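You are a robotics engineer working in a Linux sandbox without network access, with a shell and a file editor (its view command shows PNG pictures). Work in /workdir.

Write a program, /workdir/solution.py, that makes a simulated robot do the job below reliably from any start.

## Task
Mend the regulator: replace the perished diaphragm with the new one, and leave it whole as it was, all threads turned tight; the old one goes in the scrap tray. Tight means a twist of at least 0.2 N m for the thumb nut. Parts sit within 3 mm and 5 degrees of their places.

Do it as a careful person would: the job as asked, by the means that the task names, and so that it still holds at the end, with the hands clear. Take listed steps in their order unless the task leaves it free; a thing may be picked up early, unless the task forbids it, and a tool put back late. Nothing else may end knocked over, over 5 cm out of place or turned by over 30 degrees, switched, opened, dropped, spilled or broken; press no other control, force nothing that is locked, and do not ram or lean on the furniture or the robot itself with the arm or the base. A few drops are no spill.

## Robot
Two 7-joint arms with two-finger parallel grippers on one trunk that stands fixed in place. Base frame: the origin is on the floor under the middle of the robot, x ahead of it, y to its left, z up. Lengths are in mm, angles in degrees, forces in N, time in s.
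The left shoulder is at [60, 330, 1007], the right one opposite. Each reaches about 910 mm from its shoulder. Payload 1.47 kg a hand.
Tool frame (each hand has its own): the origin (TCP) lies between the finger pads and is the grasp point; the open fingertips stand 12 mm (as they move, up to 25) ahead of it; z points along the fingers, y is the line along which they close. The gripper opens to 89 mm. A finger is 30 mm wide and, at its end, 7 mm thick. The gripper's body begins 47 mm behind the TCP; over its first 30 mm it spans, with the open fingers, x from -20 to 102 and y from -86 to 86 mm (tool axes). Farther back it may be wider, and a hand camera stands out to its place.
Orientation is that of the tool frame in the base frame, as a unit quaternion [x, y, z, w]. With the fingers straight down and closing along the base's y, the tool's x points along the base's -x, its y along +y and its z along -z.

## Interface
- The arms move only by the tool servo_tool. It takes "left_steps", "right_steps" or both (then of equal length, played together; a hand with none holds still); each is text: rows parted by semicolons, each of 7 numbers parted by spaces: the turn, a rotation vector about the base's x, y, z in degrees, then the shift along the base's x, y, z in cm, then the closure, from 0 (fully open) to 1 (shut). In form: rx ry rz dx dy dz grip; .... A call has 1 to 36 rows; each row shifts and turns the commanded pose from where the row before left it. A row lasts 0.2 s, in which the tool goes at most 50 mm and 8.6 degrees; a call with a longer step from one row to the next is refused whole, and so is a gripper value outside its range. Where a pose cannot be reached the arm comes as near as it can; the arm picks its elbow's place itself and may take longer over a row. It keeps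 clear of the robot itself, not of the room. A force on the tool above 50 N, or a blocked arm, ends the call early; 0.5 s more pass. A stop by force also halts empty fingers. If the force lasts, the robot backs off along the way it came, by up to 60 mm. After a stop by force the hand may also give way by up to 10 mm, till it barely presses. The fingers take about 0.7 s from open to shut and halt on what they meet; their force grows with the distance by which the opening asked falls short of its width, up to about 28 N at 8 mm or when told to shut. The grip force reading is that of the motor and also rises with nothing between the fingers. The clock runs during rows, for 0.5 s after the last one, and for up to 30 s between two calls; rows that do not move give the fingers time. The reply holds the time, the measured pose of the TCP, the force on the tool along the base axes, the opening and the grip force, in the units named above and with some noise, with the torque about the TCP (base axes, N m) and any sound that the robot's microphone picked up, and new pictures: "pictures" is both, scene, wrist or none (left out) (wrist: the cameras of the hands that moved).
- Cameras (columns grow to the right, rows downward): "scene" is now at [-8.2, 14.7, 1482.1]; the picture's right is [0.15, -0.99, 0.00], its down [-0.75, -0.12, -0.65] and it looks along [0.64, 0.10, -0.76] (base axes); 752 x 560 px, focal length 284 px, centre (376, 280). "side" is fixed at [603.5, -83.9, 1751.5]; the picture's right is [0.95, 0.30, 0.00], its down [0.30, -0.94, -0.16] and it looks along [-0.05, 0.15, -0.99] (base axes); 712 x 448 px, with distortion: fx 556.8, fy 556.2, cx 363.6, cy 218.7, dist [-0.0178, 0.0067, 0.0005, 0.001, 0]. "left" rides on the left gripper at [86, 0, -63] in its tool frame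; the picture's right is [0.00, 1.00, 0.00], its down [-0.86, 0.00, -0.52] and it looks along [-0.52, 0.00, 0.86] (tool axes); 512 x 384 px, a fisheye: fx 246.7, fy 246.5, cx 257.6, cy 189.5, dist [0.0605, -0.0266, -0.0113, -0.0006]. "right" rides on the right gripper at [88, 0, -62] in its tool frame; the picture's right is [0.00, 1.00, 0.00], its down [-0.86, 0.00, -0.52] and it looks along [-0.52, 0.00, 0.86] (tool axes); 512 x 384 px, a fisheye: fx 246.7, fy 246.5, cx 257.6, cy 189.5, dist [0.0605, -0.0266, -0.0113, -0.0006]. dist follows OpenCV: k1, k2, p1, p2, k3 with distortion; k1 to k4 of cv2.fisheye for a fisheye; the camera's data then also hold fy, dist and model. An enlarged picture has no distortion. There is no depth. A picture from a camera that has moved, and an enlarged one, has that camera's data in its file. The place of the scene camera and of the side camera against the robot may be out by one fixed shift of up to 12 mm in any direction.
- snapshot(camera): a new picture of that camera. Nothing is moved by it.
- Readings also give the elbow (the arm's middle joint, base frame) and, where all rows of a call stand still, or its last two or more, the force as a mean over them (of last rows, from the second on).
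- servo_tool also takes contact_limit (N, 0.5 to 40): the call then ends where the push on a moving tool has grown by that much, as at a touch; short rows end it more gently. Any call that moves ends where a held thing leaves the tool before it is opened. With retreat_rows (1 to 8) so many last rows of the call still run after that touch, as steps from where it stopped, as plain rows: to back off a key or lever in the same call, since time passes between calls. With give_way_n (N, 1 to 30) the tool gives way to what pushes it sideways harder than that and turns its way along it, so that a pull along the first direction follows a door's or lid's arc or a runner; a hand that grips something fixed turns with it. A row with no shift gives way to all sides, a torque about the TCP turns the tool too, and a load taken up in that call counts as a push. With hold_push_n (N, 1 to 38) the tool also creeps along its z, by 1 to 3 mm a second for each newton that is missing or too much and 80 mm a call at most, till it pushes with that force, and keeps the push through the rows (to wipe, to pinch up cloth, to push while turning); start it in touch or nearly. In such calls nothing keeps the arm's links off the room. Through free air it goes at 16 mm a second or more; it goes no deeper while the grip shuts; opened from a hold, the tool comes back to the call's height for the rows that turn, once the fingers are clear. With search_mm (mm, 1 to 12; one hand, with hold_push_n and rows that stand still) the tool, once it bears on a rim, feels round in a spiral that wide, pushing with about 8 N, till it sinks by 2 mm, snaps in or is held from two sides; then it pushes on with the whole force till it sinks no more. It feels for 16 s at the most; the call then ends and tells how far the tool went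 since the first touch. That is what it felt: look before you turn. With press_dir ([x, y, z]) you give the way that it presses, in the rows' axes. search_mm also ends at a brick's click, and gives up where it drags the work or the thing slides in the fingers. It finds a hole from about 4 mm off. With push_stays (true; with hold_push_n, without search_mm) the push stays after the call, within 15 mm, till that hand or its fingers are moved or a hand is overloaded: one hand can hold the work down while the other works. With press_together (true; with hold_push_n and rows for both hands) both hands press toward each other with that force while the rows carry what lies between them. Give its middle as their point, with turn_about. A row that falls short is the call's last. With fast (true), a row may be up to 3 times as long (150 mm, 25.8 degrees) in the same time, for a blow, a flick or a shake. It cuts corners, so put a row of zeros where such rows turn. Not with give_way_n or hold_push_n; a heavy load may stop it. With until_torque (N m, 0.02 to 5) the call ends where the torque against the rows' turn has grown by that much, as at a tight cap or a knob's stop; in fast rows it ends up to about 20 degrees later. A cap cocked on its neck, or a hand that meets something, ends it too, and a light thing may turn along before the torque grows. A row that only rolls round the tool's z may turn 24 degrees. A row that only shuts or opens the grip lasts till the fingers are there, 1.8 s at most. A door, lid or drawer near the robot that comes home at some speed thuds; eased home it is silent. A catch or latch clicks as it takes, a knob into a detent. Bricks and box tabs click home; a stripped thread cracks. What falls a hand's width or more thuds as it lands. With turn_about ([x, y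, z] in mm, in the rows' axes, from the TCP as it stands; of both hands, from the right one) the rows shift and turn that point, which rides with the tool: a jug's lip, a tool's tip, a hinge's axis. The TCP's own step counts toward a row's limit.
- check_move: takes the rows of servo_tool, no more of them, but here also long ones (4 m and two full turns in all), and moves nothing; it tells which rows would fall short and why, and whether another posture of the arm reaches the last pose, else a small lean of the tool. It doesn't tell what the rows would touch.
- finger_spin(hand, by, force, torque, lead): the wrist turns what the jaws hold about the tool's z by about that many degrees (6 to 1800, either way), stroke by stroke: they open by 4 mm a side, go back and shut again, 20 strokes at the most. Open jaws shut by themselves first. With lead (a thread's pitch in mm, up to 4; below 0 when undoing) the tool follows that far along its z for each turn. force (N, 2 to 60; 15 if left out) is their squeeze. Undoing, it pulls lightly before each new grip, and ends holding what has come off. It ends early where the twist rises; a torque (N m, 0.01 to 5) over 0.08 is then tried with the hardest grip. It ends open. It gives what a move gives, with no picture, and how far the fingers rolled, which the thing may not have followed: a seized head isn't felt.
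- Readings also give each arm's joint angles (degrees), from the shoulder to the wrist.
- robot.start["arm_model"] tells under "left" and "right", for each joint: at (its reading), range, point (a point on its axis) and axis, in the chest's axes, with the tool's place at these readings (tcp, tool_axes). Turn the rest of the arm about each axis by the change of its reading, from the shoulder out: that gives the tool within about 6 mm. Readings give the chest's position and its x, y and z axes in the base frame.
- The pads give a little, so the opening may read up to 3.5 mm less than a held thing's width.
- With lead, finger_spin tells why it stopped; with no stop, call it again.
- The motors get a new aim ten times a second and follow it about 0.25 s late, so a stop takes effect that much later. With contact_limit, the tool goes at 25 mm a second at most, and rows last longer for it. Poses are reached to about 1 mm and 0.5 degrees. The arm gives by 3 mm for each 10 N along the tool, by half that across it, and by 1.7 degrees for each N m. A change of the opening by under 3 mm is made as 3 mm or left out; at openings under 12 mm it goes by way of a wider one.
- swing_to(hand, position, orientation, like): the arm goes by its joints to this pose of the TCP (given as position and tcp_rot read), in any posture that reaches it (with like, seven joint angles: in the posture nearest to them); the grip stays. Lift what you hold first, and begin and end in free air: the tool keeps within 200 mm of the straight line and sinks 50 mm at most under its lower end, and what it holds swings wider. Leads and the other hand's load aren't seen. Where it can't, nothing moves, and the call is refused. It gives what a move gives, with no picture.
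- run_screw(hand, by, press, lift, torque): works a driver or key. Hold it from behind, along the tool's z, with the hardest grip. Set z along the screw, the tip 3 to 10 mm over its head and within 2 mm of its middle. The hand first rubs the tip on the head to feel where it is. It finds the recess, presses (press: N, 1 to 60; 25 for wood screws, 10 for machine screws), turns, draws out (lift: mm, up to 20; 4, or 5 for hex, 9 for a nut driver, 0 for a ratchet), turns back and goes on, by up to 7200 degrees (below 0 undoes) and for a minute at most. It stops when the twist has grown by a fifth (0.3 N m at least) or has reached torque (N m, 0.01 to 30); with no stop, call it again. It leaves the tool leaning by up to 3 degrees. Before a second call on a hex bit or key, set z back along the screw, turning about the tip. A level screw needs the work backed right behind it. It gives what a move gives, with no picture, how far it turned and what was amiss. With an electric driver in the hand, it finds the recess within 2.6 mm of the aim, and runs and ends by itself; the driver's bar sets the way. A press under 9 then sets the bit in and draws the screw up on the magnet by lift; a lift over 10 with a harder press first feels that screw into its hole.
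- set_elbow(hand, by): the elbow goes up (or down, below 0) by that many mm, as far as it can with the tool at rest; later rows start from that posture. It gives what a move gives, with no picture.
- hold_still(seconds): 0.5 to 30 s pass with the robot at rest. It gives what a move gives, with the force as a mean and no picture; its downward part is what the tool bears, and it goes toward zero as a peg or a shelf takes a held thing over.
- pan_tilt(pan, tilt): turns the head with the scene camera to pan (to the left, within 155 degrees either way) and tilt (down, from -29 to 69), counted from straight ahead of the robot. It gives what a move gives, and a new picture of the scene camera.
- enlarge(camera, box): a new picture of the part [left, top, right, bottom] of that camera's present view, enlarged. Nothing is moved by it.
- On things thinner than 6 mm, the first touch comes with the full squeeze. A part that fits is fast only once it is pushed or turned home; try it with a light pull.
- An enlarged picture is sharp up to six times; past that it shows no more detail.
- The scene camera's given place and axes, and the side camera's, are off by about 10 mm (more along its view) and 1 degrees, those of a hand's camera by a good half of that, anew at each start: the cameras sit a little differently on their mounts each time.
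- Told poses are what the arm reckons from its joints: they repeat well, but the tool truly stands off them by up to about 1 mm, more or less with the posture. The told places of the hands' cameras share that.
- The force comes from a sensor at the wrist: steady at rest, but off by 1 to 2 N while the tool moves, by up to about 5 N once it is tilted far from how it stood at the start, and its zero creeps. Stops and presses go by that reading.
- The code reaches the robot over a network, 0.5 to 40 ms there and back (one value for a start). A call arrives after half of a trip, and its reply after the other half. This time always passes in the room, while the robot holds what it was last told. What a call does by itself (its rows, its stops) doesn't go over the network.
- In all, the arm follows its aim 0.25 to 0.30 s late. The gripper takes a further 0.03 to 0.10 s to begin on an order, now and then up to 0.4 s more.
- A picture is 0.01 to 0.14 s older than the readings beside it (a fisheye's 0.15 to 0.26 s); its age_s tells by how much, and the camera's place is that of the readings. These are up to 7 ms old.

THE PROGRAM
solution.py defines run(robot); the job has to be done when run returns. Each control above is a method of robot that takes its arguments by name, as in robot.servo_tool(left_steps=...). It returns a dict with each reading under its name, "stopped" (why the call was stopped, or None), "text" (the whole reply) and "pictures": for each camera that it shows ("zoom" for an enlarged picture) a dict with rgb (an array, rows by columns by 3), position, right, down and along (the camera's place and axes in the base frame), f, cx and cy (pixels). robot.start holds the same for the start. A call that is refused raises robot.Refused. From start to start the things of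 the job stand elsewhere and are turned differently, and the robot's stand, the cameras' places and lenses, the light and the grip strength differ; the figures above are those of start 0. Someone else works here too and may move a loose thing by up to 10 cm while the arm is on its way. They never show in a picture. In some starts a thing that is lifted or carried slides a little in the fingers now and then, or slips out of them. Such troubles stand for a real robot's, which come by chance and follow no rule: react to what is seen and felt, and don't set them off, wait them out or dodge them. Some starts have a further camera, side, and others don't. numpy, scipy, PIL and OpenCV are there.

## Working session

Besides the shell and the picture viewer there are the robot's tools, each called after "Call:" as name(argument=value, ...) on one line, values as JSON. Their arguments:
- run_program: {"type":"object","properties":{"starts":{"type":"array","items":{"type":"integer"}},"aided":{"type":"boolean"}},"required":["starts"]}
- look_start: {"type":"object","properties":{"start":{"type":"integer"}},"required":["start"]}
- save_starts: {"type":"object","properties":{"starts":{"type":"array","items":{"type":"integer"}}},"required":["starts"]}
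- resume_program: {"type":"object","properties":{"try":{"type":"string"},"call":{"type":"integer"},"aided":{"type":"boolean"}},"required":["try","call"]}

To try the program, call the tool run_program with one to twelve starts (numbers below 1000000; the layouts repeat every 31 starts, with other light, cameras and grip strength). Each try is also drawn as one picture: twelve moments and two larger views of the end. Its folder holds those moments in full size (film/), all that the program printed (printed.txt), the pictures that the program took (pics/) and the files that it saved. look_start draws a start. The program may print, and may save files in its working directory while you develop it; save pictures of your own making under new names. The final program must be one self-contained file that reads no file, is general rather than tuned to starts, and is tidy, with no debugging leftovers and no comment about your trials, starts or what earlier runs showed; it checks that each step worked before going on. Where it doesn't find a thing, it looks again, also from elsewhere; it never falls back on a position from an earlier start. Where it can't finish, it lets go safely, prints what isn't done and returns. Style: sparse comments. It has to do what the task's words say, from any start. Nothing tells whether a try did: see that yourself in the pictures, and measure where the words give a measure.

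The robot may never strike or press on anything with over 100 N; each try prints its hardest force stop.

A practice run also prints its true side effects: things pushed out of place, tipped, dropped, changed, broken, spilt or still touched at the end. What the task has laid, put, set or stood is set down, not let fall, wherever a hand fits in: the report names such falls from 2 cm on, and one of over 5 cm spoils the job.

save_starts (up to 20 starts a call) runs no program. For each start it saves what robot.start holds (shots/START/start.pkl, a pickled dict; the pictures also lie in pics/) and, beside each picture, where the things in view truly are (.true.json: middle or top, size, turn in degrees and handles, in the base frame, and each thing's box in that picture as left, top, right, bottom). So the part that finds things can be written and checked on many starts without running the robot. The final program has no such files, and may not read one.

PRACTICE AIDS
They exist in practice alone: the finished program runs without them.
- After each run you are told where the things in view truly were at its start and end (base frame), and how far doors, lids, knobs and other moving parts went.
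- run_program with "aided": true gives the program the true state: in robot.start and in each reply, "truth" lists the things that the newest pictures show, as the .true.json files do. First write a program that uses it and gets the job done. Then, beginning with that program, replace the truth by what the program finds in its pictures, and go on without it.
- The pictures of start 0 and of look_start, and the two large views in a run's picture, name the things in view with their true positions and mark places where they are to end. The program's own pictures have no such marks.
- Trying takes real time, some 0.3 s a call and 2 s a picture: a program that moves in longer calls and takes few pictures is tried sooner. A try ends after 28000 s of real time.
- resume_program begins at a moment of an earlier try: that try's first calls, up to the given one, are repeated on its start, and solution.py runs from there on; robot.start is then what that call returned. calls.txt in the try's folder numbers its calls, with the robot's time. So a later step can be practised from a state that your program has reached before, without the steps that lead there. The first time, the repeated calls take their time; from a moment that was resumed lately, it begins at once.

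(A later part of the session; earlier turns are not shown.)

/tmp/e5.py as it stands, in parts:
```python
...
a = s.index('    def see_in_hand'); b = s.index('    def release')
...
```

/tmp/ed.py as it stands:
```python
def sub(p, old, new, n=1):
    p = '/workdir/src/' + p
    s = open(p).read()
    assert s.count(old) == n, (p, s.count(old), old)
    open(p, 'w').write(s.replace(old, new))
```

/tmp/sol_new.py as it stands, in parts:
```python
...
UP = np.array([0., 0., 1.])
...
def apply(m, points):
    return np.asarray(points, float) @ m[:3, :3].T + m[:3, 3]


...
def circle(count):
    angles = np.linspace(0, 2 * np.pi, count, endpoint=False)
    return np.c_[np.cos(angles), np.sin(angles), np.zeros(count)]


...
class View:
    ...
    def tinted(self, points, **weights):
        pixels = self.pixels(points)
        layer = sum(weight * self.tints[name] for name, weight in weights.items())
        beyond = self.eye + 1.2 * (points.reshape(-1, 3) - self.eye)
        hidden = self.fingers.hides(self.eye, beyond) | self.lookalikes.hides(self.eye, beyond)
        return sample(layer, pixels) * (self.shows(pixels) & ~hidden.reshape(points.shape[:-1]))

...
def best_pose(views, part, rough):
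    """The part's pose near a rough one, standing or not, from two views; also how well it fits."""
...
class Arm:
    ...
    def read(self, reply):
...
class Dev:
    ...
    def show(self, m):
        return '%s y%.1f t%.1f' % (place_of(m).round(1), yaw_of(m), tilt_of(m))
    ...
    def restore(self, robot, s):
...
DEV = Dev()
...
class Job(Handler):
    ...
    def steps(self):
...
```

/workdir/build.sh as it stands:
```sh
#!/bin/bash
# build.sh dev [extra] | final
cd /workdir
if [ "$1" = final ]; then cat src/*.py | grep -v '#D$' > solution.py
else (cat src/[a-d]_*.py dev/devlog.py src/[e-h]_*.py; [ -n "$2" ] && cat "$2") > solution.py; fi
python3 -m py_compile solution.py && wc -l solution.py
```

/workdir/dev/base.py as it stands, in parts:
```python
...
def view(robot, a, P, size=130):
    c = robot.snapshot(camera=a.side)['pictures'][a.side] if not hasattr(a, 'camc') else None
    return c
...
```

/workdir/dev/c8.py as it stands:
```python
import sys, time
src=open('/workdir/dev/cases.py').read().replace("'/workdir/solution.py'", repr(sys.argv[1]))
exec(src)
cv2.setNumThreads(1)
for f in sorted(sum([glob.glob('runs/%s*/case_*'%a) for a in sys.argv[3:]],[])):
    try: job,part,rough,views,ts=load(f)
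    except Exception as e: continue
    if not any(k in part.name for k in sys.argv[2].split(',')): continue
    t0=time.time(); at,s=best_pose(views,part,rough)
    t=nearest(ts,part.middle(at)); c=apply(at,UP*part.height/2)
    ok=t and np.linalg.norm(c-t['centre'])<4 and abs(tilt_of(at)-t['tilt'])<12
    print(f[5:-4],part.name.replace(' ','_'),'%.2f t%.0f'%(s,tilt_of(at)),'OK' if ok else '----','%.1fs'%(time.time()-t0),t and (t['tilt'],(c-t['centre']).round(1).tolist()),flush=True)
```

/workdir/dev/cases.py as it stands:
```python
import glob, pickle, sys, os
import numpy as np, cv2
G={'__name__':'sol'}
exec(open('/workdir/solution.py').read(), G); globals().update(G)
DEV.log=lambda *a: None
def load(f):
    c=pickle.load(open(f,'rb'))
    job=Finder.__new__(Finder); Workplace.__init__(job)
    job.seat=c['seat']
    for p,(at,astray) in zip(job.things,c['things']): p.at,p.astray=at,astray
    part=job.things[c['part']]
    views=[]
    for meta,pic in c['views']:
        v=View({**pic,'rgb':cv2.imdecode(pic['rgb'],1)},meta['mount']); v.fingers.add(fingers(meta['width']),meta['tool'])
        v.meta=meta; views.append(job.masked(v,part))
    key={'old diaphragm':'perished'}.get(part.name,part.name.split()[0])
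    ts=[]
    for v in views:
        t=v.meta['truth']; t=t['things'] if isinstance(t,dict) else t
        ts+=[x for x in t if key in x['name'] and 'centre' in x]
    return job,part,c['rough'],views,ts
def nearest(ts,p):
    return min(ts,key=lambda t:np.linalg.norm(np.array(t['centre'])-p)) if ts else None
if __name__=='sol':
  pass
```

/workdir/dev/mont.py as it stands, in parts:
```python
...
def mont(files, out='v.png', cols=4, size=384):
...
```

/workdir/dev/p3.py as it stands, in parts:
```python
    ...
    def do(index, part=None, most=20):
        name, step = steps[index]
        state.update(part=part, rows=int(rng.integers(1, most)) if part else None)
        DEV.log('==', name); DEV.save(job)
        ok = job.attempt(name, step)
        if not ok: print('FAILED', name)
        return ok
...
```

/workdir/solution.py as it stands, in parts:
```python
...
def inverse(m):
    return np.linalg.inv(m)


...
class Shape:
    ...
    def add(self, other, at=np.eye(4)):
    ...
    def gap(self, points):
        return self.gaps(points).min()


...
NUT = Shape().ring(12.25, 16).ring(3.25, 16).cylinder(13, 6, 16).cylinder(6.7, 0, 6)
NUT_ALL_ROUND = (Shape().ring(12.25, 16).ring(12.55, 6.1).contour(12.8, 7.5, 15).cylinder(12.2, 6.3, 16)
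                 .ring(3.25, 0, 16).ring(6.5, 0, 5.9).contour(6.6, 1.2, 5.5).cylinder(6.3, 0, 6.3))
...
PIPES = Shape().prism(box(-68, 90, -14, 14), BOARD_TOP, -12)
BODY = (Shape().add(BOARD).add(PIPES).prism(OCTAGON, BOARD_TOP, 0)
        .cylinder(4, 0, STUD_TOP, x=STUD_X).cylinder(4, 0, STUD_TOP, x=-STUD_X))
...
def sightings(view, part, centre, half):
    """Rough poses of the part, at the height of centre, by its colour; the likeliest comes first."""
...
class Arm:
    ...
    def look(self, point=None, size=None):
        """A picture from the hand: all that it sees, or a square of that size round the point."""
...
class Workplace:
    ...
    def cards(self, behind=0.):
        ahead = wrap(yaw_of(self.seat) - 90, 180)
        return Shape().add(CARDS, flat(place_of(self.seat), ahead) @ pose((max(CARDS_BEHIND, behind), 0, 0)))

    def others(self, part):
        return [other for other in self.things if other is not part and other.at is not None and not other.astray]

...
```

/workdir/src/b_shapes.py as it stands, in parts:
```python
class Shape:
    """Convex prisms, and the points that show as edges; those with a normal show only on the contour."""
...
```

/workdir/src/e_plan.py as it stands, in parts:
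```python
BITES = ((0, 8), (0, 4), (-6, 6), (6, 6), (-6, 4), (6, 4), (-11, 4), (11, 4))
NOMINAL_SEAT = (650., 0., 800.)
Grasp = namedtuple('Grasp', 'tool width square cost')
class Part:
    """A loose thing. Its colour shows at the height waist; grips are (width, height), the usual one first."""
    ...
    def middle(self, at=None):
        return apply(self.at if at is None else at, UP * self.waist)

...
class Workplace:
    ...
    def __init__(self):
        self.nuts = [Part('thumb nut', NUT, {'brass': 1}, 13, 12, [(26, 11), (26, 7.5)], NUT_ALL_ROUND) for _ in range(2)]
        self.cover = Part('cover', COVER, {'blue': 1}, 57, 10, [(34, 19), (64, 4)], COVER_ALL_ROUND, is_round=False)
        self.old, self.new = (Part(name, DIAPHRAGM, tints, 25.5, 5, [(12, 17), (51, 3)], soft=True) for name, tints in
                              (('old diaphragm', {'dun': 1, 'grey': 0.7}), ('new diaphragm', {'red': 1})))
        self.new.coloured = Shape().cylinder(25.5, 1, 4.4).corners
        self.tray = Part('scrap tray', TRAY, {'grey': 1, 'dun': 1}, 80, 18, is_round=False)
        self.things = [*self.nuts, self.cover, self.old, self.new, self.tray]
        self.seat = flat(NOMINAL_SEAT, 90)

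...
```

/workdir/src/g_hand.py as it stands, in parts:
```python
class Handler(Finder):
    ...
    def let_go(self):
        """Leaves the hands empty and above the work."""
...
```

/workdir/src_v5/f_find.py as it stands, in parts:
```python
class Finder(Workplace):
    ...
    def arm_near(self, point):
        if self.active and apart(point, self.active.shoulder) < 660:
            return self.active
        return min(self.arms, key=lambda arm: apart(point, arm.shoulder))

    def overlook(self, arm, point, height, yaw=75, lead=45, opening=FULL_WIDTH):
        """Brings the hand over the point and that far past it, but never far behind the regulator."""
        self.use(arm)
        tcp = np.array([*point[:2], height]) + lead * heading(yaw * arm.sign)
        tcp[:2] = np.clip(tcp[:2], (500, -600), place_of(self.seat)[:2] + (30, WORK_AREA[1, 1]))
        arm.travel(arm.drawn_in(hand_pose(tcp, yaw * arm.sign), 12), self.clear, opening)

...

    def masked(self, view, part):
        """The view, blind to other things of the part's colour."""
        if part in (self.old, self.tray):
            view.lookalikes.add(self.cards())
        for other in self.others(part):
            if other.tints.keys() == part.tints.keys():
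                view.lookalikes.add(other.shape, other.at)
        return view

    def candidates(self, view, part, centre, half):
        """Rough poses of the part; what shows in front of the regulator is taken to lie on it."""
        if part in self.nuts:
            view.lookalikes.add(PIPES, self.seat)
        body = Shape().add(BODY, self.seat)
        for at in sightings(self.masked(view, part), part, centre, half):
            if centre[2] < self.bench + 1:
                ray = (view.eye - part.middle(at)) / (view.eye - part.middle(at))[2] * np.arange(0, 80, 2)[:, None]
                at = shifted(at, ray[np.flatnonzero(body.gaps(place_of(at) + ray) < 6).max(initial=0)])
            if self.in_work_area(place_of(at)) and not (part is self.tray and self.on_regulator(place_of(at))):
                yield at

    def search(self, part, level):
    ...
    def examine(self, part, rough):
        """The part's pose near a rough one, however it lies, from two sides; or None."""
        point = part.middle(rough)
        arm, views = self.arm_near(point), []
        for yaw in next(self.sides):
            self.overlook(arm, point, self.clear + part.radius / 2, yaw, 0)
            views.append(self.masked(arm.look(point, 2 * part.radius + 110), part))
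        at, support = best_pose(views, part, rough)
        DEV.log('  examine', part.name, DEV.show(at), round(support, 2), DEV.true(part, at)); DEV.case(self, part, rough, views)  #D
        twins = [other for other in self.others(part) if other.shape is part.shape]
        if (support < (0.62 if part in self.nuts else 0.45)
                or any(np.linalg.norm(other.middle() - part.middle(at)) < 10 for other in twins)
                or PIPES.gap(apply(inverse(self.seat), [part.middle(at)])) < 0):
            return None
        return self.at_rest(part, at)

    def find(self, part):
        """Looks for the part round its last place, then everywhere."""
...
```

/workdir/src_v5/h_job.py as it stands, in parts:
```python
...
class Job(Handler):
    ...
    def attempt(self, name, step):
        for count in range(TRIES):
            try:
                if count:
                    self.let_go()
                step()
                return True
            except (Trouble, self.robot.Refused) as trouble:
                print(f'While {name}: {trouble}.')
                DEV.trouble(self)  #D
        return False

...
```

```bash
cd /workdir; W=180 dev/lg 034_start68 | grep -A22 "DROPPED old"; echo; W=180 dev/lg 034_start5 | grep -A8 "DROPPED old"; echo; W=180 dev/lg 034_start63 780 900
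```

```text
  664 #299 == DROPPED old diaphragm [666.2 341.4 865.7] y75.0 t0.3
  664 #299 TROUBLE let go on purpose
  678 #307   examine old diaphragm [459.1 383.  743.2] y-60.0 t156.2 0.19 | err [-209.2   67.8  -21.9] ty -106.0 tilt 0
  689 #311   examine old diaphragm [449.9 328.8 751.2] y-120.1 t157.7 0.13 | err [-214.1   13.4  -14. ] ty -106.0 tilt 0
  702 #315   examine old diaphragm [664.7 319.1 743.6] y0.0 t0.0 0.0 | err [-1.3  0.1 -0.4] ty -106.0 tilt 0
  711 #319   examine old diaphragm [654.7  29.4 800.6] y128.9 t177.7 0.57 | err [ -11.6 -289.4   34.6] ty -106.0 tilt 0
  727 #321 pick old diaphragm left [654.6  29.5 828.6] y91 lean -0 roll 0 12 False 14
  731 #323   see old diaphragm [654.4  28.5 803.9] y90.8 t180.0 0.66 0.7 
  736 #326   gripped 0.0
  736 #326 TROUBLE the old diaphragm is not between the fingers
  747 #333   examine old diaphragm [655.5  29.7 800.9] y25.6 t176.3 0.61 
  766 #335 pick old diaphragm left [655.2  29.6 828.9] y61 lean -0 roll 0 12 False 15
  769 #337   see old diaphragm [652.7  27.4 806.4] y90.8 t180.0 0.74 0.7 
  773 #340   gripped 0.0
  773 #340 TROUBLE the old diaphragm is not between the fingers
  784 #347   examine old diaphragm [654.   29.3 801.6] y-26.4 t173.9 0.61 
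  807 #353 pick old diaphragm right [654.1  29.8 829.6] y-89 lean -0 roll 0 12 False 14
  811 #355   see old diaphragm [653.2  32.7 804.3] y90.8 t180.0 0.68 0.7 | err [ -12.8 -286.3   38.3] ty -106.0 tilt 0
  816 #358   gripped 0.0
  816 #358 TROUBLE the old diaphragm is not between the fingers
  832 #368   examine old diaphragm [655.5  30.  801.4] y-76.9 t176.0 0.61 | err [ -11.1 -288.5   35.4] ty -106.0 tilt 0
  842 #370 pick old diaphragm left [655.3  30.2 829.4] y121 lean -0 roll 0 12 False 16
  846 #372   see old diaphragm [656.3  27.5 805.9] y90.8 t180.0 0.83 0.7 | err [  -9.7 -291.5   39.9] ty -106.0 tilt 0

  715 #324 == DROPPED old diaphragm [667.6 242.  866.7] y74.9 t0.4
  715 #324 TROUBLE let go on purpose
  727 #332   examine old diaphragm [460.  234.6 743.8] y30.0 t157.6 0.15 | err [-209.7   50.7  -22.4] ty 131.0 tilt 138
  737 #336   examine old diaphragm [466.6 366.7 745.2] y0.0 t3.1 0.11 | err [-199.2  184.1    0.2] ty 131.0 tilt 138
  750 #340   examine old diaphragm [461.7 276.9 745.8] y-89.6 t154.8 0.18 | err [-205.6   99.4  -20.2] ty 131.0 tilt 138
  761 #344   examine old diaphragm [677.9 169.9 744.6] y0.1 t5.1 0.0 | err [ 11.  -11.8  -0.5] ty 131.0 tilt 138
  776 #352   examine old diaphragm [656.  -69.3 802. ] y30.1 t176.7 0.61 | err [ -10.6 -251.6   35.1] ty 131.0 tilt 138
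  793 #354 pick old diaphragm right [655.7 -69.4 830.1] y-90 lean -0 roll 0 12 False 14
  797 #356   see old diaphragm [654.6 -67.3 804.2] y90.1 t180.0 0.62 0.7 | err [ -11.4 -249.3   37.2] ty 131.0 tilt 138
```

```bash
cd /workdir; W=180 dev/lg 034_start63 | awk '{t=$1} t>640 && t<960' | head -60
```

```text
  654 #286   examine cover [589.8 391.7 739.8] y90.2 t0.1 0.83 | err [-0.2  0.7 -0.2] ty 90.0 tilt 0
  654 #286 pick cover left [589.8 391.7 775.2] y90 lean -0 roll 0 34 True 0
  667 #288   see cover [599.4 397.3 738.2] y83.3 t0.0 0.11 0.31 | err [ -4.6 -59.7  -1.8] ty 90.0 tilt 0
  667 #288 TROUBLE the cover is no longer where it was
  681 #297   examine cover [604.1 457.3 739.7] y-89.7 t0.1 0.81 | err [ 0.2  0.3 -0.3] ty 90.0 tilt 0
  681 #297 pick cover left [604.1 457.3 775.2] y90 lean -0 roll 0 34 True 0
  694 #299   see cover [604.5 457.9 740.2] y-89.7 t0.0 0.88 1.0 | err [0.5 0.9 0.2] ty 90.0 tilt 0
  700 #302   gripped 34.6
  706 #305   in hand cover [ 0.29 -0.21 35.66] tilt [0.2 0. ] yaw -0.2 w34.6 0.87 [ 0.6 -0.1  0.5] | err [ 0.4  0.3 -0.1] ty 90.0 tilt 0
  712 #308 lower cover [ 0.2  0.1 -0.6] [705.5  80.6 834.9] y90.5 t0.2 w34.6 f[-0.2, -0.3, 1.1] tq[0.06, 0.0, 0.02]
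  715 #311   see cover [705.7  80.4 799.6] y90.3 t0.0 0.85 1.0 | err [-0.3  0.4 -0.4] ty 90.0 tilt 0
  715 #311 == taking off the cover
  719 #313 pick cover left [705.7  80.2 835.2] y90 lean -0 roll 0 34 True 0
  722 #315   see cover [705.6  80.2 799.8] y90.3 t0.0 0.85 1.0 | err [-0.4  0.2 -0.2] ty 90.0 tilt 0
  727 #318   gripped 34.6
  729 #319 == DROPPED cover [705.5  80.2 819.5] y90.3 t0.0
  729 #319 TROUBLE let go on purpose
  740 #326   examine cover [705.4  79.9 799.6] y90.3 t0.1 0.6 | err [-0.6 -0.1 -0.4] ty 90.0 tilt 0
  755 #328 pick cover left [705.4  79.9 835. ] y90 lean -0 roll 0 34 True 0
  758 #330   see cover [705.6  79.9 799.6] y90.2 t0.0 0.85 1.0 | err [-0.4 -0.1 -0.4] ty 90.0 tilt 0
  763 #333   gripped 34.6
  772 #337 set down cover [600.2 219.8 775.1] y90.1 t0.1 w34.6 f[0.1, 0.0, 1.3] tq[0.02, 0.0, 0.02] True 0.0
  775 #340   see cover [600.7 220.2 739.5] y90.2 t0.0 0.9 1.0 | err [ 0.7  0.2 -0.5] ty 90.0 tilt 0
  775 #340 == fitting the cover
  775 #340 pick cover left [600.7 220.  775.2] y90 lean -0 roll 0 34 True 0
  779 #343   see cover [600.5 220.2 739.4] y90.2 t0.0 0.92 1.0 | err [ 0.5  0.2 -0.6] ty 90.0 tilt 0
  784 #346   gripped 34.6
  787 #348 == DROPPED cover [601.3 219.9 835.1] y90.2 t0.2
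  787 #348 TROUBLE let go on purpose
  798 #356   examine cover [606.2 220.1 740. ] y-89.8 t0.1 0.8 | err [ 0.3  0.1 -0. ] ty 90.0 tilt 0
  798 #356 pick cover left [606.3 220.1 775.2] y90 lean -0 roll 0 34 True 0
  809 #358   see cover [606.4 220.3 739.7] y-89.8 t0.0 0.91 1.0 | err [ 0.4  0.3 -0.3] ty 90.0 tilt 0
  814 #361   gripped 34.6
  819 #364   in hand cover [-0.06 -0.19 35.51] tilt [0.1 0.1] yaw -0.4 w34.6 0.87 [-0.4  0.1  0.4] | err [-0.3  0.6  0.2] ty 90.0 tilt 0
  828 #370 lower cover [ 0.3 -0.2 -0. ] [705.6  80.  835.3] y90.5 t0.1 w34.6 f[-0.2, -0.4, 1.1] tq[0.07, 0.02, 0.02]
  831 #373   see cover [705.8  80.1 799.3] y90.2 t0.0 0.85 1.0 | err [-0.2  1.1 -0.7] ty 90.0 tilt 0
  831 #373 == taking off the cover
  834 #375 pick cover left [705.8  79.8 835.2] y90 lean -0 roll 0 34 True 0
  838 #377   see cover [706.   80.  799.5] y90.1 t0.0 0.83 1.0 | err [-0.   1.  -0.5] ty 90.0 tilt 0
  843 #380   gripped 34.6
  847 #382     reply: heard: thud
  847 #382 == DROPPED cover [640.2 167.8 834.9] y90.0 t0.2
  847 #382 TROUBLE let go on purpose
  848 #383     reply: heard: thud
  889 #410 TROUBLE the cover was not found
  941 #440 TROUBLE the cover was not found
```

```bash
cd /workdir; cat > /tmp/d4.py <<'E'
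exec(open('/workdir/dev/cases.py').read())
sys.path.insert(0,'dev'); from mont import mont
ims=[]
for f in ('034_start68/case_315','034_start5/case_344','034_start68/case_319'):
    job,part,rough,views,ts=load('runs/'+f+'.pkl')
    for v in views:
        ims.append(v.rgb[...,::-1].copy())
        t=v.tints; c=np.zeros_like(v.rgb)
        for k,col in dict(bench=(0,160,0),grey=(200,200,200),dun=(0,200,255),wood=(0,80,140),brass=(0,255,255),blue=(255,0,0),red=(0,0,255)).items(): c[t[k]>0]=col
        ims.append(c)
mont(ims,cols=4,size=350)
E
python3 /tmp/d4.py; grep old_dia /tmp/new.txt; ls runs/034_start3/case*|tail -30 | tr '\n' ' '; W=180 dev/lg 034_start3 | grep -A8 "DROPPED old"
```

```text
024_start33/case_182 old_diaphragm 0.86 t1 OK 3.8s (0, [0.7, -0.8, 0.9])
026_start64/case_201 old_diaphragm 0.87 t0 OK 3.8s (0, [0.7, 0.1, -0.0])
runs/034_start3/case_046.pkl runs/034_start3/case_056.pkl runs/034_start3/case_105.pkl runs/034_start3/case_122.pkl runs/034_start3/case_171.pkl runs/034_start3/case_191.pkl runs/034_start3/case_215.pkl runs/034_start3/case_239.pkl runs/034_start3/case_258.pkl runs/034_start3/case_287.pkl runs/034_start3/case_322.pkl runs/034_start3/case_337.pkl runs/034_start3/case_352.pkl runs/034_start3/case_387.pkl runs/034_start3/case_403.pkl runs/034_start3/case_407.pkl runs/034_start3/case_411.pkl runs/034_start3/case_415.pkl runs/034_start3/case_429.pkl runs/034_start3/case_450.pkl runs/034_start3/case_459.pkl runs/034_start3/case_477.pkl runs/034_start3/case_491.pkl runs/034_start3/case_512.pkl runs/034_start3/case_533.pkl runs/034_start3/case_547.pkl   880 #395 == DROPPED old diaphragm [666.9 340.7 865. ] y74.9 t0.5
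  880 #395 TROUBLE let go on purpose
  892 #403   examine old diaphragm [458.3 335.5 738.8] y-60.0 t148.6 0.12 | err [-209.    50.2  -25.5] ty -104.0 tilt 0
  903 #407   examine old diaphragm [460.  410.7 741.2] y-89.9 t151.7 0.13 | err [-204.4  125.8  -23.5] ty -104.0 tilt 0
  914 #411   examine old diaphragm [664.6 289.4 743.7] y-0.0 t1.1 0.0 | err [ 0.6 -0.4 -0.3] ty -104.0 tilt 0
  922 #415   examine old diaphragm [656.3  29.3 801.1] y-179.8 t178.3 0.52 | err [  -7.8 -260.4   35.1] ty -104.0 tilt 0
  939 #417 pick old diaphragm left [656.2  29.4 829.1] y90 lean -0 roll 0 12 False 14
  943 #419   see old diaphragm [655.1  26.8 805.1] y90.3 t180.0 0.77 0.7 
  947 #422   gripped 0.0
```

View /workdir/v.png

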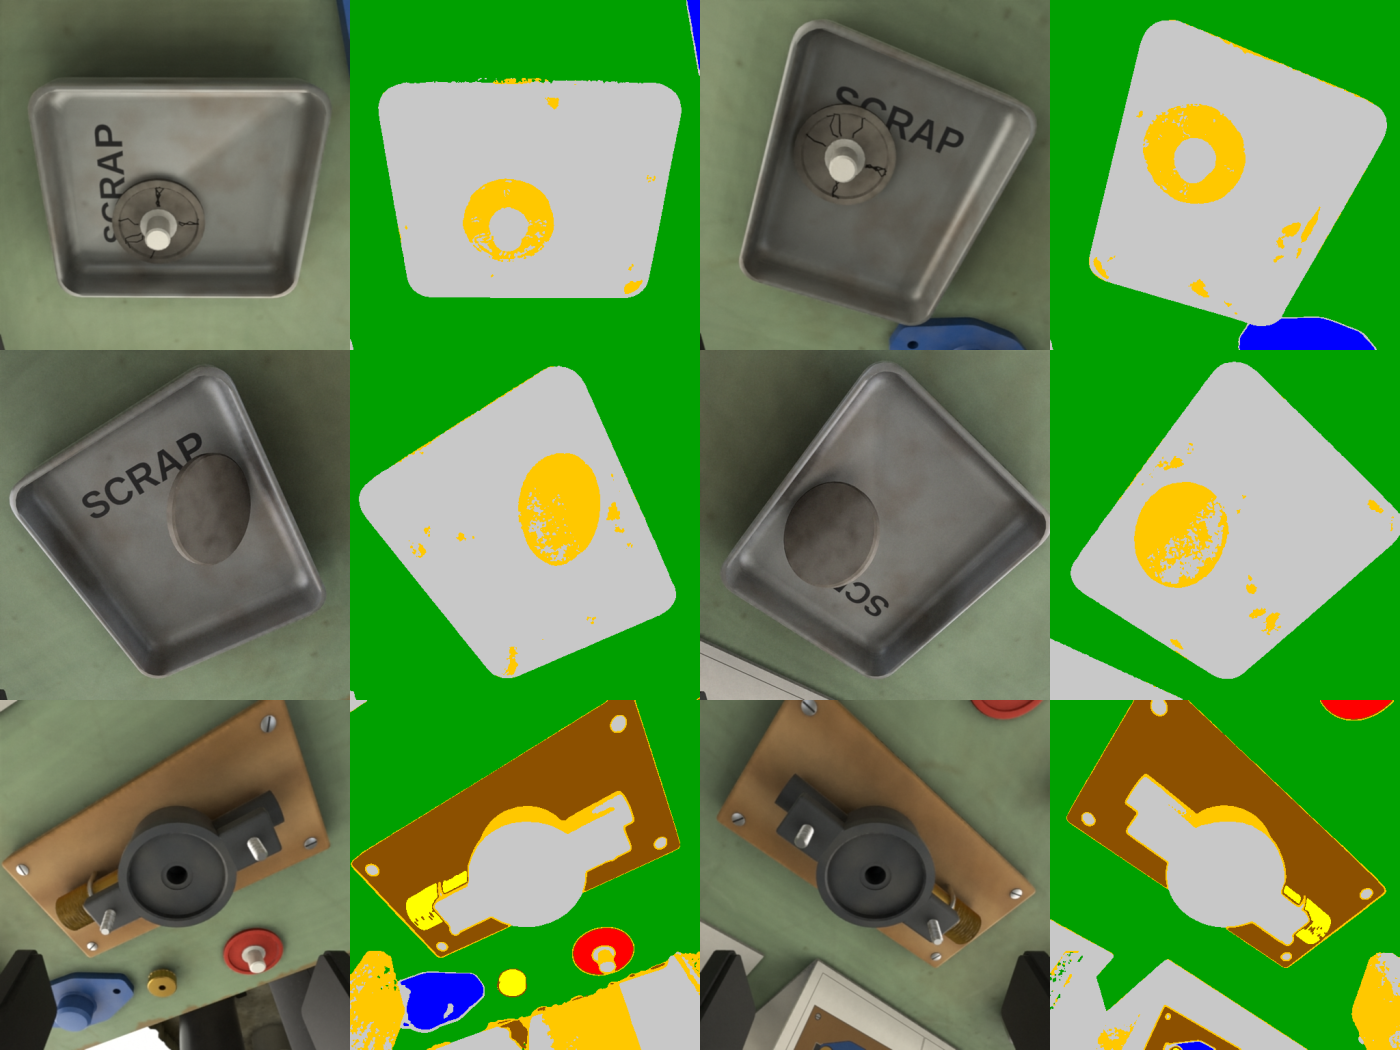

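```bash
cd /workdir; cat > /tmp/d5.py <<'E'
exec(open('/workdir/dev/cases.py').read())
for f in ('034_start68/case_315','034_start5/case_344','034_start3/case_411','034_start68/case_319','034_start68/case_368','034_start5/case_352','034_start3/case_415','024_start33/case_182','026_start64/case_201')+tuple(x[5:-4] for x in sorted(glob.glob('runs/034_start9/case*')+glob.glob('runs/034_start64/case*'))):
  for tints in ({'dun':1,'grey':.7},{'dun':1,'grey':.2}):
    job,part,rough,views,ts=load('runs/'+f+'.pkl')
    if part is not job.old: continue
    part.tints=tints
    for v in views: v.lookalikes=Shape()
    at,s=best_pose(views,part,rough)
    t=nearest(ts,part.middle(at)); c=apply(at,UP*part.height/2)
    pts=apply(at, circle(36) * 17 + UP * part.waist)[None]
    print(f,tints,DEV.show(at),'%.2f'%s,t and (t['tilt'],(c-t['centre']).round(1).tolist()),[round(float(v.tinted(pts,dun=1).mean()),2) for v in views])
E
python3 /tmp/d5.py
```

```text
034_start68/case_315 {'dun': 1, 'grey': 0.7} [664.8 319.1 743.6] y154.3 t0.5 0.79 (0, [-1.3, 0.2, -0.4]) [0.89, 0.98]
034_start68/case_315 {'dun': 1, 'grey': 0.2} [664.7 319.1 743.6] y-0.0 t0.0 0.79 (0, [-1.3, 0.1, -0.4]) [0.93, 0.97]
034_start5/case_344 {'dun': 1, 'grey': 0.7} [664.8 175.3 764.9] y-121.3 t138.3 0.86 (138, [0.4, 0.5, 0.7]) [0.9, 0.62]
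034_start5/case_344 {'dun': 1, 'grey': 0.2} [664.8 175.3 764.9] y-95.5 t138.2 0.87 (138, [0.4, 0.5, 0.7]) [0.92, 0.61]
034_start3/case_411 {'dun': 1, 'grey': 0.7} [664.7 289.4 743.7] y-51.4 t0.9 0.70 (0, [0.6, -0.4, -0.3]) [0.9, 0.68]
034_start3/case_411 {'dun': 1, 'grey': 0.2} [664.6 289.4 743.7] y102.8 t1.0 0.68 (0, [0.7, -0.4, -0.3]) [0.79, 0.7]
034_start68/case_319 {'dun': 1, 'grey': 0.7} [654.7  29.4 800.6] y128.9 t177.7 0.57 (0, [-11.6, -289.4, 34.6]) [0.0, 0.0]
034_start68/case_319 {'dun': 1, 'grey': 0.2} [665.7  27.5 785.9] y-128.3 t154.7 0.16 (0, [2.6, -287.8, 21.0]) [0.19, 0.0]
034_start68/case_368 {'dun': 1, 'grey': 0.7} [655.5  30.  801.4] y-76.9 t176.0 0.61 (0, [-11.1, -288.5, 35.4]) [0.0, 0.0]
034_start68/case_368 {'dun': 1, 'grey': 0.2} [663.9  34.3 783.2] y-179.1 t167.9 0.19 (0, [-1.0, -282.7, 17.5]) [0.0, 0.17]
034_start5/case_352 {'dun': 1, 'grey': 0.7} [656.  -69.3 802. ] y30.1 t176.7 0.61 (138, [-10.6, -251.6, 35.1]) [0.0, 0.0]
034_start5/case_352 {'dun': 1, 'grey': 0.2} [667.4 -68.9 787.4] y-128.6 t173.1 0.21 (138, [2.6, -250.5, 20.4]) [0.0, 0.24]
034_start3/case_415 {'dun': 1, 'grey': 0.7} [656.3  29.3 801.1] y-179.8 t178.3 0.52 (0, [-7.8, -260.4, 35.1]) [0.0, 0.0]
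034_start3/case_415 {'dun': 1, 'grey': 0.2} [668.1  29.4 788.8] y76.8 t177.0 0.22 (0, [3.6, -261.0, 22.8]) [0.0, 0.24]
024_start33/case_182 {'dun': 1, 'grey': 0.7} [649.7  40.1 740.9] y102.8 t0.7 0.86 (0, [0.7, -0.8, 0.9]) [0.71, 0.9]
024_start33/case_182 {'dun': 1, 'grey': 0.2} [649.7  40.1 740.9] y-51.4 t0.5 0.86 (0, [0.7, -0.8, 0.9]) [0.72, 0.88]
026_start64/case_201 {'dun': 1, 'grey': 0.7} [532.7  -6.9 740. ] y-102.9 t0.1 0.87 (0, [0.7, 0.1, -0.0]) [0.99, 0.98]
026_start64/case_201 {'dun': 1, 'grey': 0.2} [532.7  -6.9 740. ] y-102.9 t0.1 0.87 (0, [0.7, 0.1, -0.0]) [0.99, 0.98]
034_start64/case_306 {'dun': 1, 'grey': 0.7} [564.9  38.2 740.2] y102.9 t0.3 0.88 (0, [0.9, 0.1, 0.2]) [1.0, 1.0]
034_start64/case_306 {'dun': 1, 'grey': 0.2} [564.9  38.2 740.2] y102.9 t0.3 0.88 (0, [0.9, 0.1, 0.2]) [1.0, 1.0]
034_start9/case_313 {'dun': 1, 'grey': 0.7} [564.5  41.1 740.6] y51.4 t0.4 0.89 (0, [0.5, 1.0, 0.6]) [0.99, 0.99]
034_start9/case_313 {'dun': 1, 'grey': 0.2} [564.5  41.1 740.6] y51.4 t0.4 0.89 (0, [0.5, 1.0, 0.6]) [0.99, 0.99]
```

```bash
cd /workdir; python3 - <<'E'
exec(open('/tmp/ed.py').read())
sub('f_find.py', '''    def masked(self, view, part):
        """The view, blind to other things of the part's colour."""
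        if part in (self.old, self.tray):
            view.lookalikes.add(self.cards())
        for other in self.others(part):
            if other.tints.keys() == part.tints.keys():
                view.lookalikes.add(other.shape, other.at)
        return view

    def candidates(self, view, part, centre, half):
        """Rough poses of the part; what shows in front of the regulator is taken to lie on it."""
        if part in self.nuts:
            view.lookalikes.add(PIPES, self.seat)
        body = Shape().add(BODY, self.seat)
        for at in sightings(self.masked(view, part), part, centre, half):
''', '''    def candidates(self, view, part, centre, half):
        """Rough poses of the part; what shows in front of the regulator is taken to lie on it."""
        if part in self.nuts:
            view.lookalikes.add(PIPES, self.seat)
        if part in (self.old, self.tray):
            view.lookalikes.add(self.cards())
        for other in self.others(part):
            if other.tints.keys() == part.tints.keys():
                view.lookalikes.add(other.shape, other.at)
        body = Shape().add(BODY, self.seat)
        for at in sightings(view, part, centre, half):
''')
sub('f_find.py', '''        arm, views = self.arm_near(point), []
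        for yaw in next(self.sides):
            self.overlook(arm, point, self.clear + part.radius / 2, yaw, 0)
            views.append(self.masked(arm.look(point, 2 * part.radius + 110), part))
''', '''        twins = [other for other in self.others(part) if other.shape is part.shape]
        arm, views = self.arm_near(point), []
        for yaw in next(self.sides):
            self.overlook(arm, point, self.clear + part.radius / 2, yaw, 0)
            views.append(arm.look(point, 2 * part.radius + 110))
            for twin in twins:
                views[-1].lookalikes.add(twin.shape, twin.at)
''')
sub('f_find.py', '''        twins = [other for other in self.others(part) if other.shape is part.shape]
        if (support < (0.62 if part in self.nuts else 0.45)
                or any(np.linalg.norm(other.middle() - part.middle(at)) < 10 for other in twins)
                or PIPES.gap(apply(inverse(self.seat), [part.middle(at)])) < 0):
''', '''        # The brass pipe can pass for a nut, and the empty recess for an upturned diaphragm.
        if (support < (0.62 if part in self.nuts else 0.45)
                or any(np.linalg.norm(twin.middle() - part.middle(at)) < 10 for twin in twins)
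                or PIPES.gap(apply(inverse(self.seat) @ at, [UP * (part.height - 4)])) < 0):
''')
E
sed -i 's/v.meta=meta; views.append(job.masked(v,part))/v.meta=meta; views.append(v); [v.lookalikes.add(o.shape,o.at) for o in job.others(part) if o.shape is part.shape]/' dev/cases.py
./build.sh dev; python3 dev/c8.py /workdir/solution.py tray 032 026 2>&1 | awk '{print $1,$3,$5,$8,$9,$10}' | head -40; for s in 68 63 64 3 5 9; do W=170 dev/lg 034_start$s | grep -A2 "DROPPED \(cover\|new\)" | grep -v TROUBLE | grep -v '^--'; done | cut -c1-140
```

```text
1556 solution.py
026_start34/case_044 0.83 OK [0.6, -0.4, -0.7])
026_start39/case_042 0.39 ---- [-23.3, 0.3, 0.1])
026_start39/case_048 0.62 OK [1.8, -1.9, -1.1])
026_start42/case_044 0.85 OK [-0.7, 0.7, -0.7])
026_start43/case_044 0.86 OK [-1.0, -0.0, -0.3])
026_start44/case_044 0.58 ---- [-8.3, 0.4, -0.4])
026_start45/case_044 0.83 OK [0.4, 0.1, -0.4])
026_start46/case_044 0.55 ---- [-8.3, 0.5, -0.1])
026_start63/case_046 0.82 OK [0.4, 0.8, -0.2])
026_start64/case_044 0.42 ---- [-25.2, -0.4, 0.7])
026_start64/case_050 0.58 OK [0.8, -2.7, -0.6])
026_start65/case_044 0.65 OK [0.4, -0.1, -0.9])
032_start62/case_046 0.81 OK [0.7, 0.6, -0.8])
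032_start64/case_044 0.39 ---- [-24.7, -0.5, 0.6])
032_start64/case_050 0.58 OK [0.7, -2.7, -1.4])
032_start66/case_046 0.69 OK [2.2, -1.0, -0.2])
032_start67/case_046 0.73 OK [-0.1, -0.8, -0.1])
032_start68/case_044 0.35 ---- [-9.1, -1.4, -1.3])
032_start68/case_050 0.56 OK [-0.1, -2.3, -1.7])
032_start69/case_046 0.64 OK [1.2, -2.0, -1.1])
032_start70/case_046 0.53 OK [1.2, -2.2, -0.7])
032_start71/case_046 0.83 OK [-0.3, 0.0, 0.1])
032_start72/case_046 0.58 OK [-1.4, -1.3, -1.0])
032_start73/case_046 0.74 OK [-1.2, 1.0, -1.1])
  393 #159 == DROPPED cover [544.8 210.6 774.5] y90.7 t0.2
  405 #168   examine cover [562.7 205.5 739.4] y81.6 t0.3 0.86 | err [-0.3  0.5 -0.6] ty -99.0 tilt 0
  449 #185 == DROPPED cover [535.4 268.5 759.8] y-98.6 t0.0
  463 #194   examine cover [535.9 268.2 739.6] y80.7 t0.3 0.81 | err [-0.   0.2 -0.4] ty -100.0 tilt 0
  512 #219 == DROPPED cover [654.5  29.2 819.1] y90.8 t0.4
  523 #226   examine cover [654.1  30.  799.8] y90.7 t0.2 0.69 | err [ 0.2 -0.  -0.2] ty -90.0 tilt 0
  564 #248 == DROPPED cover [568.6 170.  835. ] y90.9 t0.2
  575 #256   examine cover [541.6 210.9 739.7] y-88.9 t0.3 0.83 | err [-0.3 -0.1 -0.3] ty -90.0 tilt 0
  626 #282 == DROPPED cover [544.5 205.  794. ] y91.1 t0.3
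  641 #291   examine cover [557.4 193.1 740.2] y-93.7 t0.2 0.8 | err [-0.6  0.2  0.2] ty -94.0 tilt 0
  437 #185 == DROPPED cover [600.2 220.5 833.4] y90.0 t0.3
  450 #193   examine cover [638.6 176.6 751.6] y90.6 t21.2 0.88 | err [-0.4  0.6  0.7] ty -89.0 tilt 21
  495 #215 == DROPPED cover [705.3  79.9 834.3] y90.0 t0.4
  505 #221   examine cover [703.4  50.2 833. ] y104.9 t0.4 0.0 | err [  98.4 -103.7   88. ] ty -111.0 tilt 137
  729 #319 == DROPPED cover [705.5  80.2 819.5] y90.3 t0.0
  740 #326   examine cover [705.4  79.9 799.6] y90.3 t0.1 0.6 | err [-0.6 -0.1 -0.4] ty 90.0 tilt 0
  787 #348 == DROPPED cover [601.3 219.9 835.1] y90.2 t0.2
  798 #356   examine cover [606.2 220.1 740. ] y-89.8 t0.1 0.8 | err [ 0.3  0.1 -0. ] ty 90.0 tilt 0
  847 #382 == DROPPED cover [640.2 167.8 834.9] y90.0 t0.2
  848 #383     reply: heard: thud
  389 #160 == DROPPED cover [ 611.  -139.6  834.5] y89.7 t0.2
  398 #166   examine cover [ 656.7 -120.6  800.2] y89.6 t0.0 0.69 | err [0.7 0.4 0.2] ty -90.0 tilt 0
  446 #190 == DROPPED cover [ 655.6 -120.   825.9] y89.5 t0.0
  457 #197   examine cover [ 656.2 -119.6  800.3] y-90.6 t0.2 0.67 | err [0.1 0.4 0.3] ty -90.0 tilt 0
  497 #219 == DROPPED cover [ 655.8 -120.   820.4] y89.6 t0.1
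  507 #226   examine cover [ 656.4 -119.5  799.8] y90.0 t0.1 0.63 | err [ 0.4  0.5 -0.2] ty -90.0 tilt 0
  553 #248 == DROPPED cover [ 656.1 -119.8  832. ] y89.8 t0.3
  563 #255   examine cover [ 656.3 -119.6  800.1] y90.1 t0.2 0.64 | err [0.3 0.4 0.1] ty -90.0 tilt 0
  608 #278 == DROPPED cover [ 545.7 -170.3  774.6] y89.6 t0.3
  620 #287   examine cover [ 552.9 -175.6  740.3] y82.6 t0.1 0.81 | err [0.9 0.4 0.3] ty -97.0 tilt 0
  716 #335 == DROPPED new diaphragm [ 745.7 -108.7  760. ] y89.6 t0.3
  729 #344   examine new diaphragm [ 744.5 -108.3  739.6] y-154.3 t0.2 0.9 | err [ 0.5 -0.4 -0.4] ty -38.0 tilt 0
  772 #368 == DROPPED cover [ 614.5 -142.5  834.8] y86.4 t0.2
  782 #374   examine cover [ 620.3 -117.2  830.1] y13.0 t4.3 0.18 | err [52.3 35.9 90. ] ty -65.0 tilt 0
  600 #251 == DROPPED cover [654.8  30.4 820.1] y90.6 t0.1
  612 #258   examine cover [655.4  31.  799.2] y90.7 t0.2 0.64 | err [ 0.5 -0.1 -0.8] ty -90.0 tilt 0
  656 #280 == DROPPED cover [656.   29.3 831.6] y89.9 t0.4
  667 #287   examine cover [656.2  30.7 799.3] y-89.6 t0.2 0.6 | err [ 0.2 -0.3 -0.7] ty -90.0 tilt 0
  715 #313 == DROPPED cover [550.6 -55.7 774.5] y90.3 t0.4
  728 #322   examine cover [569.8 -56.9 739.4] y90.4 t0.2 0.81 | err [ 0.8  0.1 -0.6] ty -90.0 tilt 0
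  781 #343 == DROPPED cover [568.9 -57.5 759.8] y-90.7 t0.0
  796 #352   examine cover [569.5 -56.9 739.2] y89.2 t0.1 0.82 | err [ 0.5  0.1 -0.8] ty -91.0 tilt 0
  845 #378 == DROPPED cover [550.7 -60.1 774.8] y90.3 t0.2
  857 #387   examine cover [551.5 -57.9 739.4] y89.6 t0.1 0.78 | err [ 0.4  0.1 -0.6] ty -91.0 tilt 0
  372 #153 == DROPPED cover [579.3  27.  835.3] y90.2 t0.5
  384 #161   examine cover [558.8  21.4 768.4] y-137.8 t179.6 0.94 | err [-0.1  0.4  0.4] ty -138.0 tilt 180
  457 #188 == DROPPED cover [ 587.2 -247.   835.6] y-90.0 t0.0
  468 #196   examine cover [ 557.3 -317.   743.1] y99.1 t4.7 0.84 | err [0.4 0.4 0.1] ty 99.0 tilt 5
  549 #241 == DROPPED cover [595.    7.6 834.8] y90.3 t0.1
  562 #249   examine cover [590.7 -52.3 751.3] y-102.4 t21.1 0.75 | err [-0.3 -0.3 -0.6] ty 77.0 tilt 22
  611 #273 == DROPPED cover [655.3 -69.4 826.8] y-89.7 t0.1
  621 #280   examine cover [654.  -69.8 817.5] y97.6 t0.2 0.8 | err [-1.   0.1  0.5] ty 98.0 tilt 0
  667 #303 == DROPPED cover [550.3  59.9 775.8] y90.1 t0.0
  682 #312   examine cover [549.2  59.1 740.6] y90.0 t0.1 0.87 | err [0.2 1.1 0.6] ty 90.0 tilt 0
  371 #151 == DROPPED cover [ 544.3 -254.   835.6] y89.2 t0.5
  382 #159   examine cover [ 574.8 -207.5  749.2] y-90.6 t16.7 0.85 | err [-0.2  0.6  0.7] ty -90.0 tilt 17
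  428 #181 == DROPPED cover [ 635.4 -164.9  834.8] y-91.4 t0.5
  436 #187   examine cover [ 612.  -161.8  841.8] y122.0 t178.4 0.1 | err [17.3 90.  64.8] ty -79.0 tilt 16
  527 #234 == DROPPED cover [ 544.7 -253.9  775.6] y89.1 t0.3
  539 #243   examine cover [ 545.  -254.1  739.7] y-87.6 t0.3 0.82 | err [ 0.   1.  -0.3] ty -87.0 tilt 0
  559 #250 == DROPPED cover [ 607.4 -176.3  835.7] y-89.6 t0.1
  569 #256   examine cover [ 629.9 -183.   840.5] y113.4 t176.5 0.09 | err [53.5 41.3 72.6] ty -83.0 tilt 0
  630 #285 == DROPPED cover [ 544.3 -254.1  775.3] y89.0 t0.2
  644 #294   examine cover [ 543.4 -253.6  740.5] y89.8 t0.2 0.88 | err [0.3 1.4 0.5] ty -89.0 tilt 0
  741 #343 == DROPPED new diaphragm [ 654.7 -119.2  814.2] y88.9 t0.2
  752 #350   examine new diaphragm [ 654.9 -119.9  795.1] y-154.3 t0.1 0.88 | err [-0.1  1.1  0.1] ty 62.0 tilt 0
  791 #375 == DROPPED cover [ 654.7 -119.2  832.1] y89.3 t0.3
  801 #382   examine cover [ 654.9 -119.9  800.3] y-90.7 t0.3 0.7 | err [-0.1  1.1  0.3] ty -90.0 tilt 0
```

```bash
cd /workdir; ls runs/034_start5/state_3[12]*; cat > dev/r1.py <<'E'
def run(robot):
    job = DEV.restore(robot, pickle.load(open('/workdir/runs/034_start5/state_324.pkl', 'rb')))
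    job.let_go()
    job.do(job.steps()[5:])
E
./build.sh dev dev/r1.py
```

```text
runs/034_start5/state_312.pkl
runs/034_start5/state_324.pkl
1560 solution.py
```

Call:
resume_program(try="034_start5", call=324, aided=true)

```text
start 5: the program ran to its end; ended at 1099 s after 156 calls; force stops 0; side effects: wr old was dropped, not set down; picture: runs/035_start5/film.png
truly, at the start (base frame, mm): new diaphragm middle [593.0, -282.0, 751.0], turned -88.0 degrees; regulator cover middle [655.0, -70.0, 814.0], turned -90.0 degrees; thumb nut middle [655.0, -26.0, 816.0], turned -90.0 degrees; thumb nut middle [655.0, -114.0, 816.0], turned -90.0 degrees; scrap top [655.0, 200.0, 744.0], turned -90.0 degrees; scrap tray middle [655.0, 200.0, 754.0], turned -90.0 degrees
truly, at the end (base frame, mm): new diaphragm middle [655.0, -71.0, 806.0], turned -89.0 degrees; regulator cover middle [654.0, -71.0, 814.0], turned 90.0 degrees; thumb nut middle [655.0, -26.0, 816.0], turned -76.0 degrees; thumb nut middle [655.0, -114.0, 816.0], turned -75.0 degrees; perished diaphragm middle [666.0, 182.0, 756.0], turned 131.0 degrees; scrap top [655.0, 200.0, 744.0], turned -90.0 degrees
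```

```bash
cd /workdir; ./build.sh final; awk 'length > 120 {print FILENAME": "FNR": "length}' solution.py; python3 - <<'E'
import ast,re,collections
s=open('/workdir/solution.py').read(); t=ast.parse(s)
words=collections.Counter(re.findall(r'\w+',s))
names=set()
for n in ast.walk(t):
    if isinstance(n,(ast.FunctionDef,ast.ClassDef)): names.add(n.name)
    if isinstance(n,ast.Name) and isinstance(n.ctx,ast.Store): names.add(n.id)
    if isinstance(n,ast.Attribute) and isinstance(n.ctx,ast.Store): names.add(n.attr)
    if isinstance(n,ast.arg): names.add(n.arg)
    if isinstance(n,ast.alias): names.add(n.asname or n.name)
print('once:',[n for n in names if words[n]<2])
for f in ast.walk(t):
    if isinstance(f,ast.FunctionDef):
        st={n.id for n in ast.walk(f) if isinstance(n,ast.Name) and isinstance(n.ctx,ast.Store)}|{a.arg for a in f.args.args}
        ld={n.id for n in ast.walk(f) if isinstance(n,ast.Name) and isinstance(n.ctx,ast.Load)}
        u=st-ld-{'_','self'}
        if u: print(f.name,u)
print(re.findall(r'.*(?:DEV|open\(|truth|pickle).*',s))
print([m.start() for m in re.finditer(r'\n\n\n\n',s)])
E
grep -n -B3 -A1 '^class \|^def ' solution.py | awk 'NR>0' | head -0; python3 -m pycodestyle --max-line-length=120 solution.py 2>&1 | head; grep -n '#' solution.py
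```

```text
1453 solution.py
solution.py: 789: 122
once: ['run']
[]
[]
python3.13: No module named pycodestyle
19:# Poses are 4 x 4 matrices in mm; angles are in degrees.
179:# The parts, each with its foot at z = 0.
198:# The regulator and what is round it, from the middle of the face on which the cover rests; x points to the inlet.
247:# Colours as log(red / green), log(blue / green), once the bench's paint is brought to its own.
623:                # The robot keeps two decimals of a row, so the aim is tracked with just those.
654:        # Part of each miss is a lasting offset of the command: allow for it from here on.
1017:        # The brass pipe can pass for a nut, and the empty recess for an upturned diaphragm.
1209:        # Rubber is squeezed out of shape, so its size in the picture does not tell its distance.
1309:                # The jaws centre the part; the camera's own error cancels only against a home that it measured.
```

```bash
cd /workdir; sed -n 789p solution.py; python3 - <<'E'
exec(open('/tmp/ed.py').read())
sub('e_plan.py', """        self.nuts = [Part('thumb nut', NUT, {'brass': 1}, 13, 12, [(26, 11), (26, 7.5)], NUT_ALL_ROUND) for _ in range(2)]
""", """        self.nuts = [Part('thumb nut', NUT, {'brass': 1}, 13, 12, [(26, 11), (26, 7.5)], NUT_ALL_ROUND)
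                     for _ in range(2)]
""")
sub('h_job.py', "except (Trouble, self.robot.Refused) as trouble:", "except (Trouble, self.robot.Refused, ValueError, cv2.error) as trouble:")
E
sed -i 's/NOMINAL_SEAT/SEARCH_CENTRE/g' src/*.py; ./build.sh final; awk 'length > 120 {print FILENAME": "FNR": "length}' solution.py; ./build.sh dev; rm -rf src_v6; cp -r src src_v6
```

```text
        self.nuts = [Part('thumb nut', NUT, {'brass': 1}, 13, 12, [(26, 11), (26, 7.5)], NUT_ALL_ROUND) for _ in range(2)]
1454 solution.py
1557 solution.py
```

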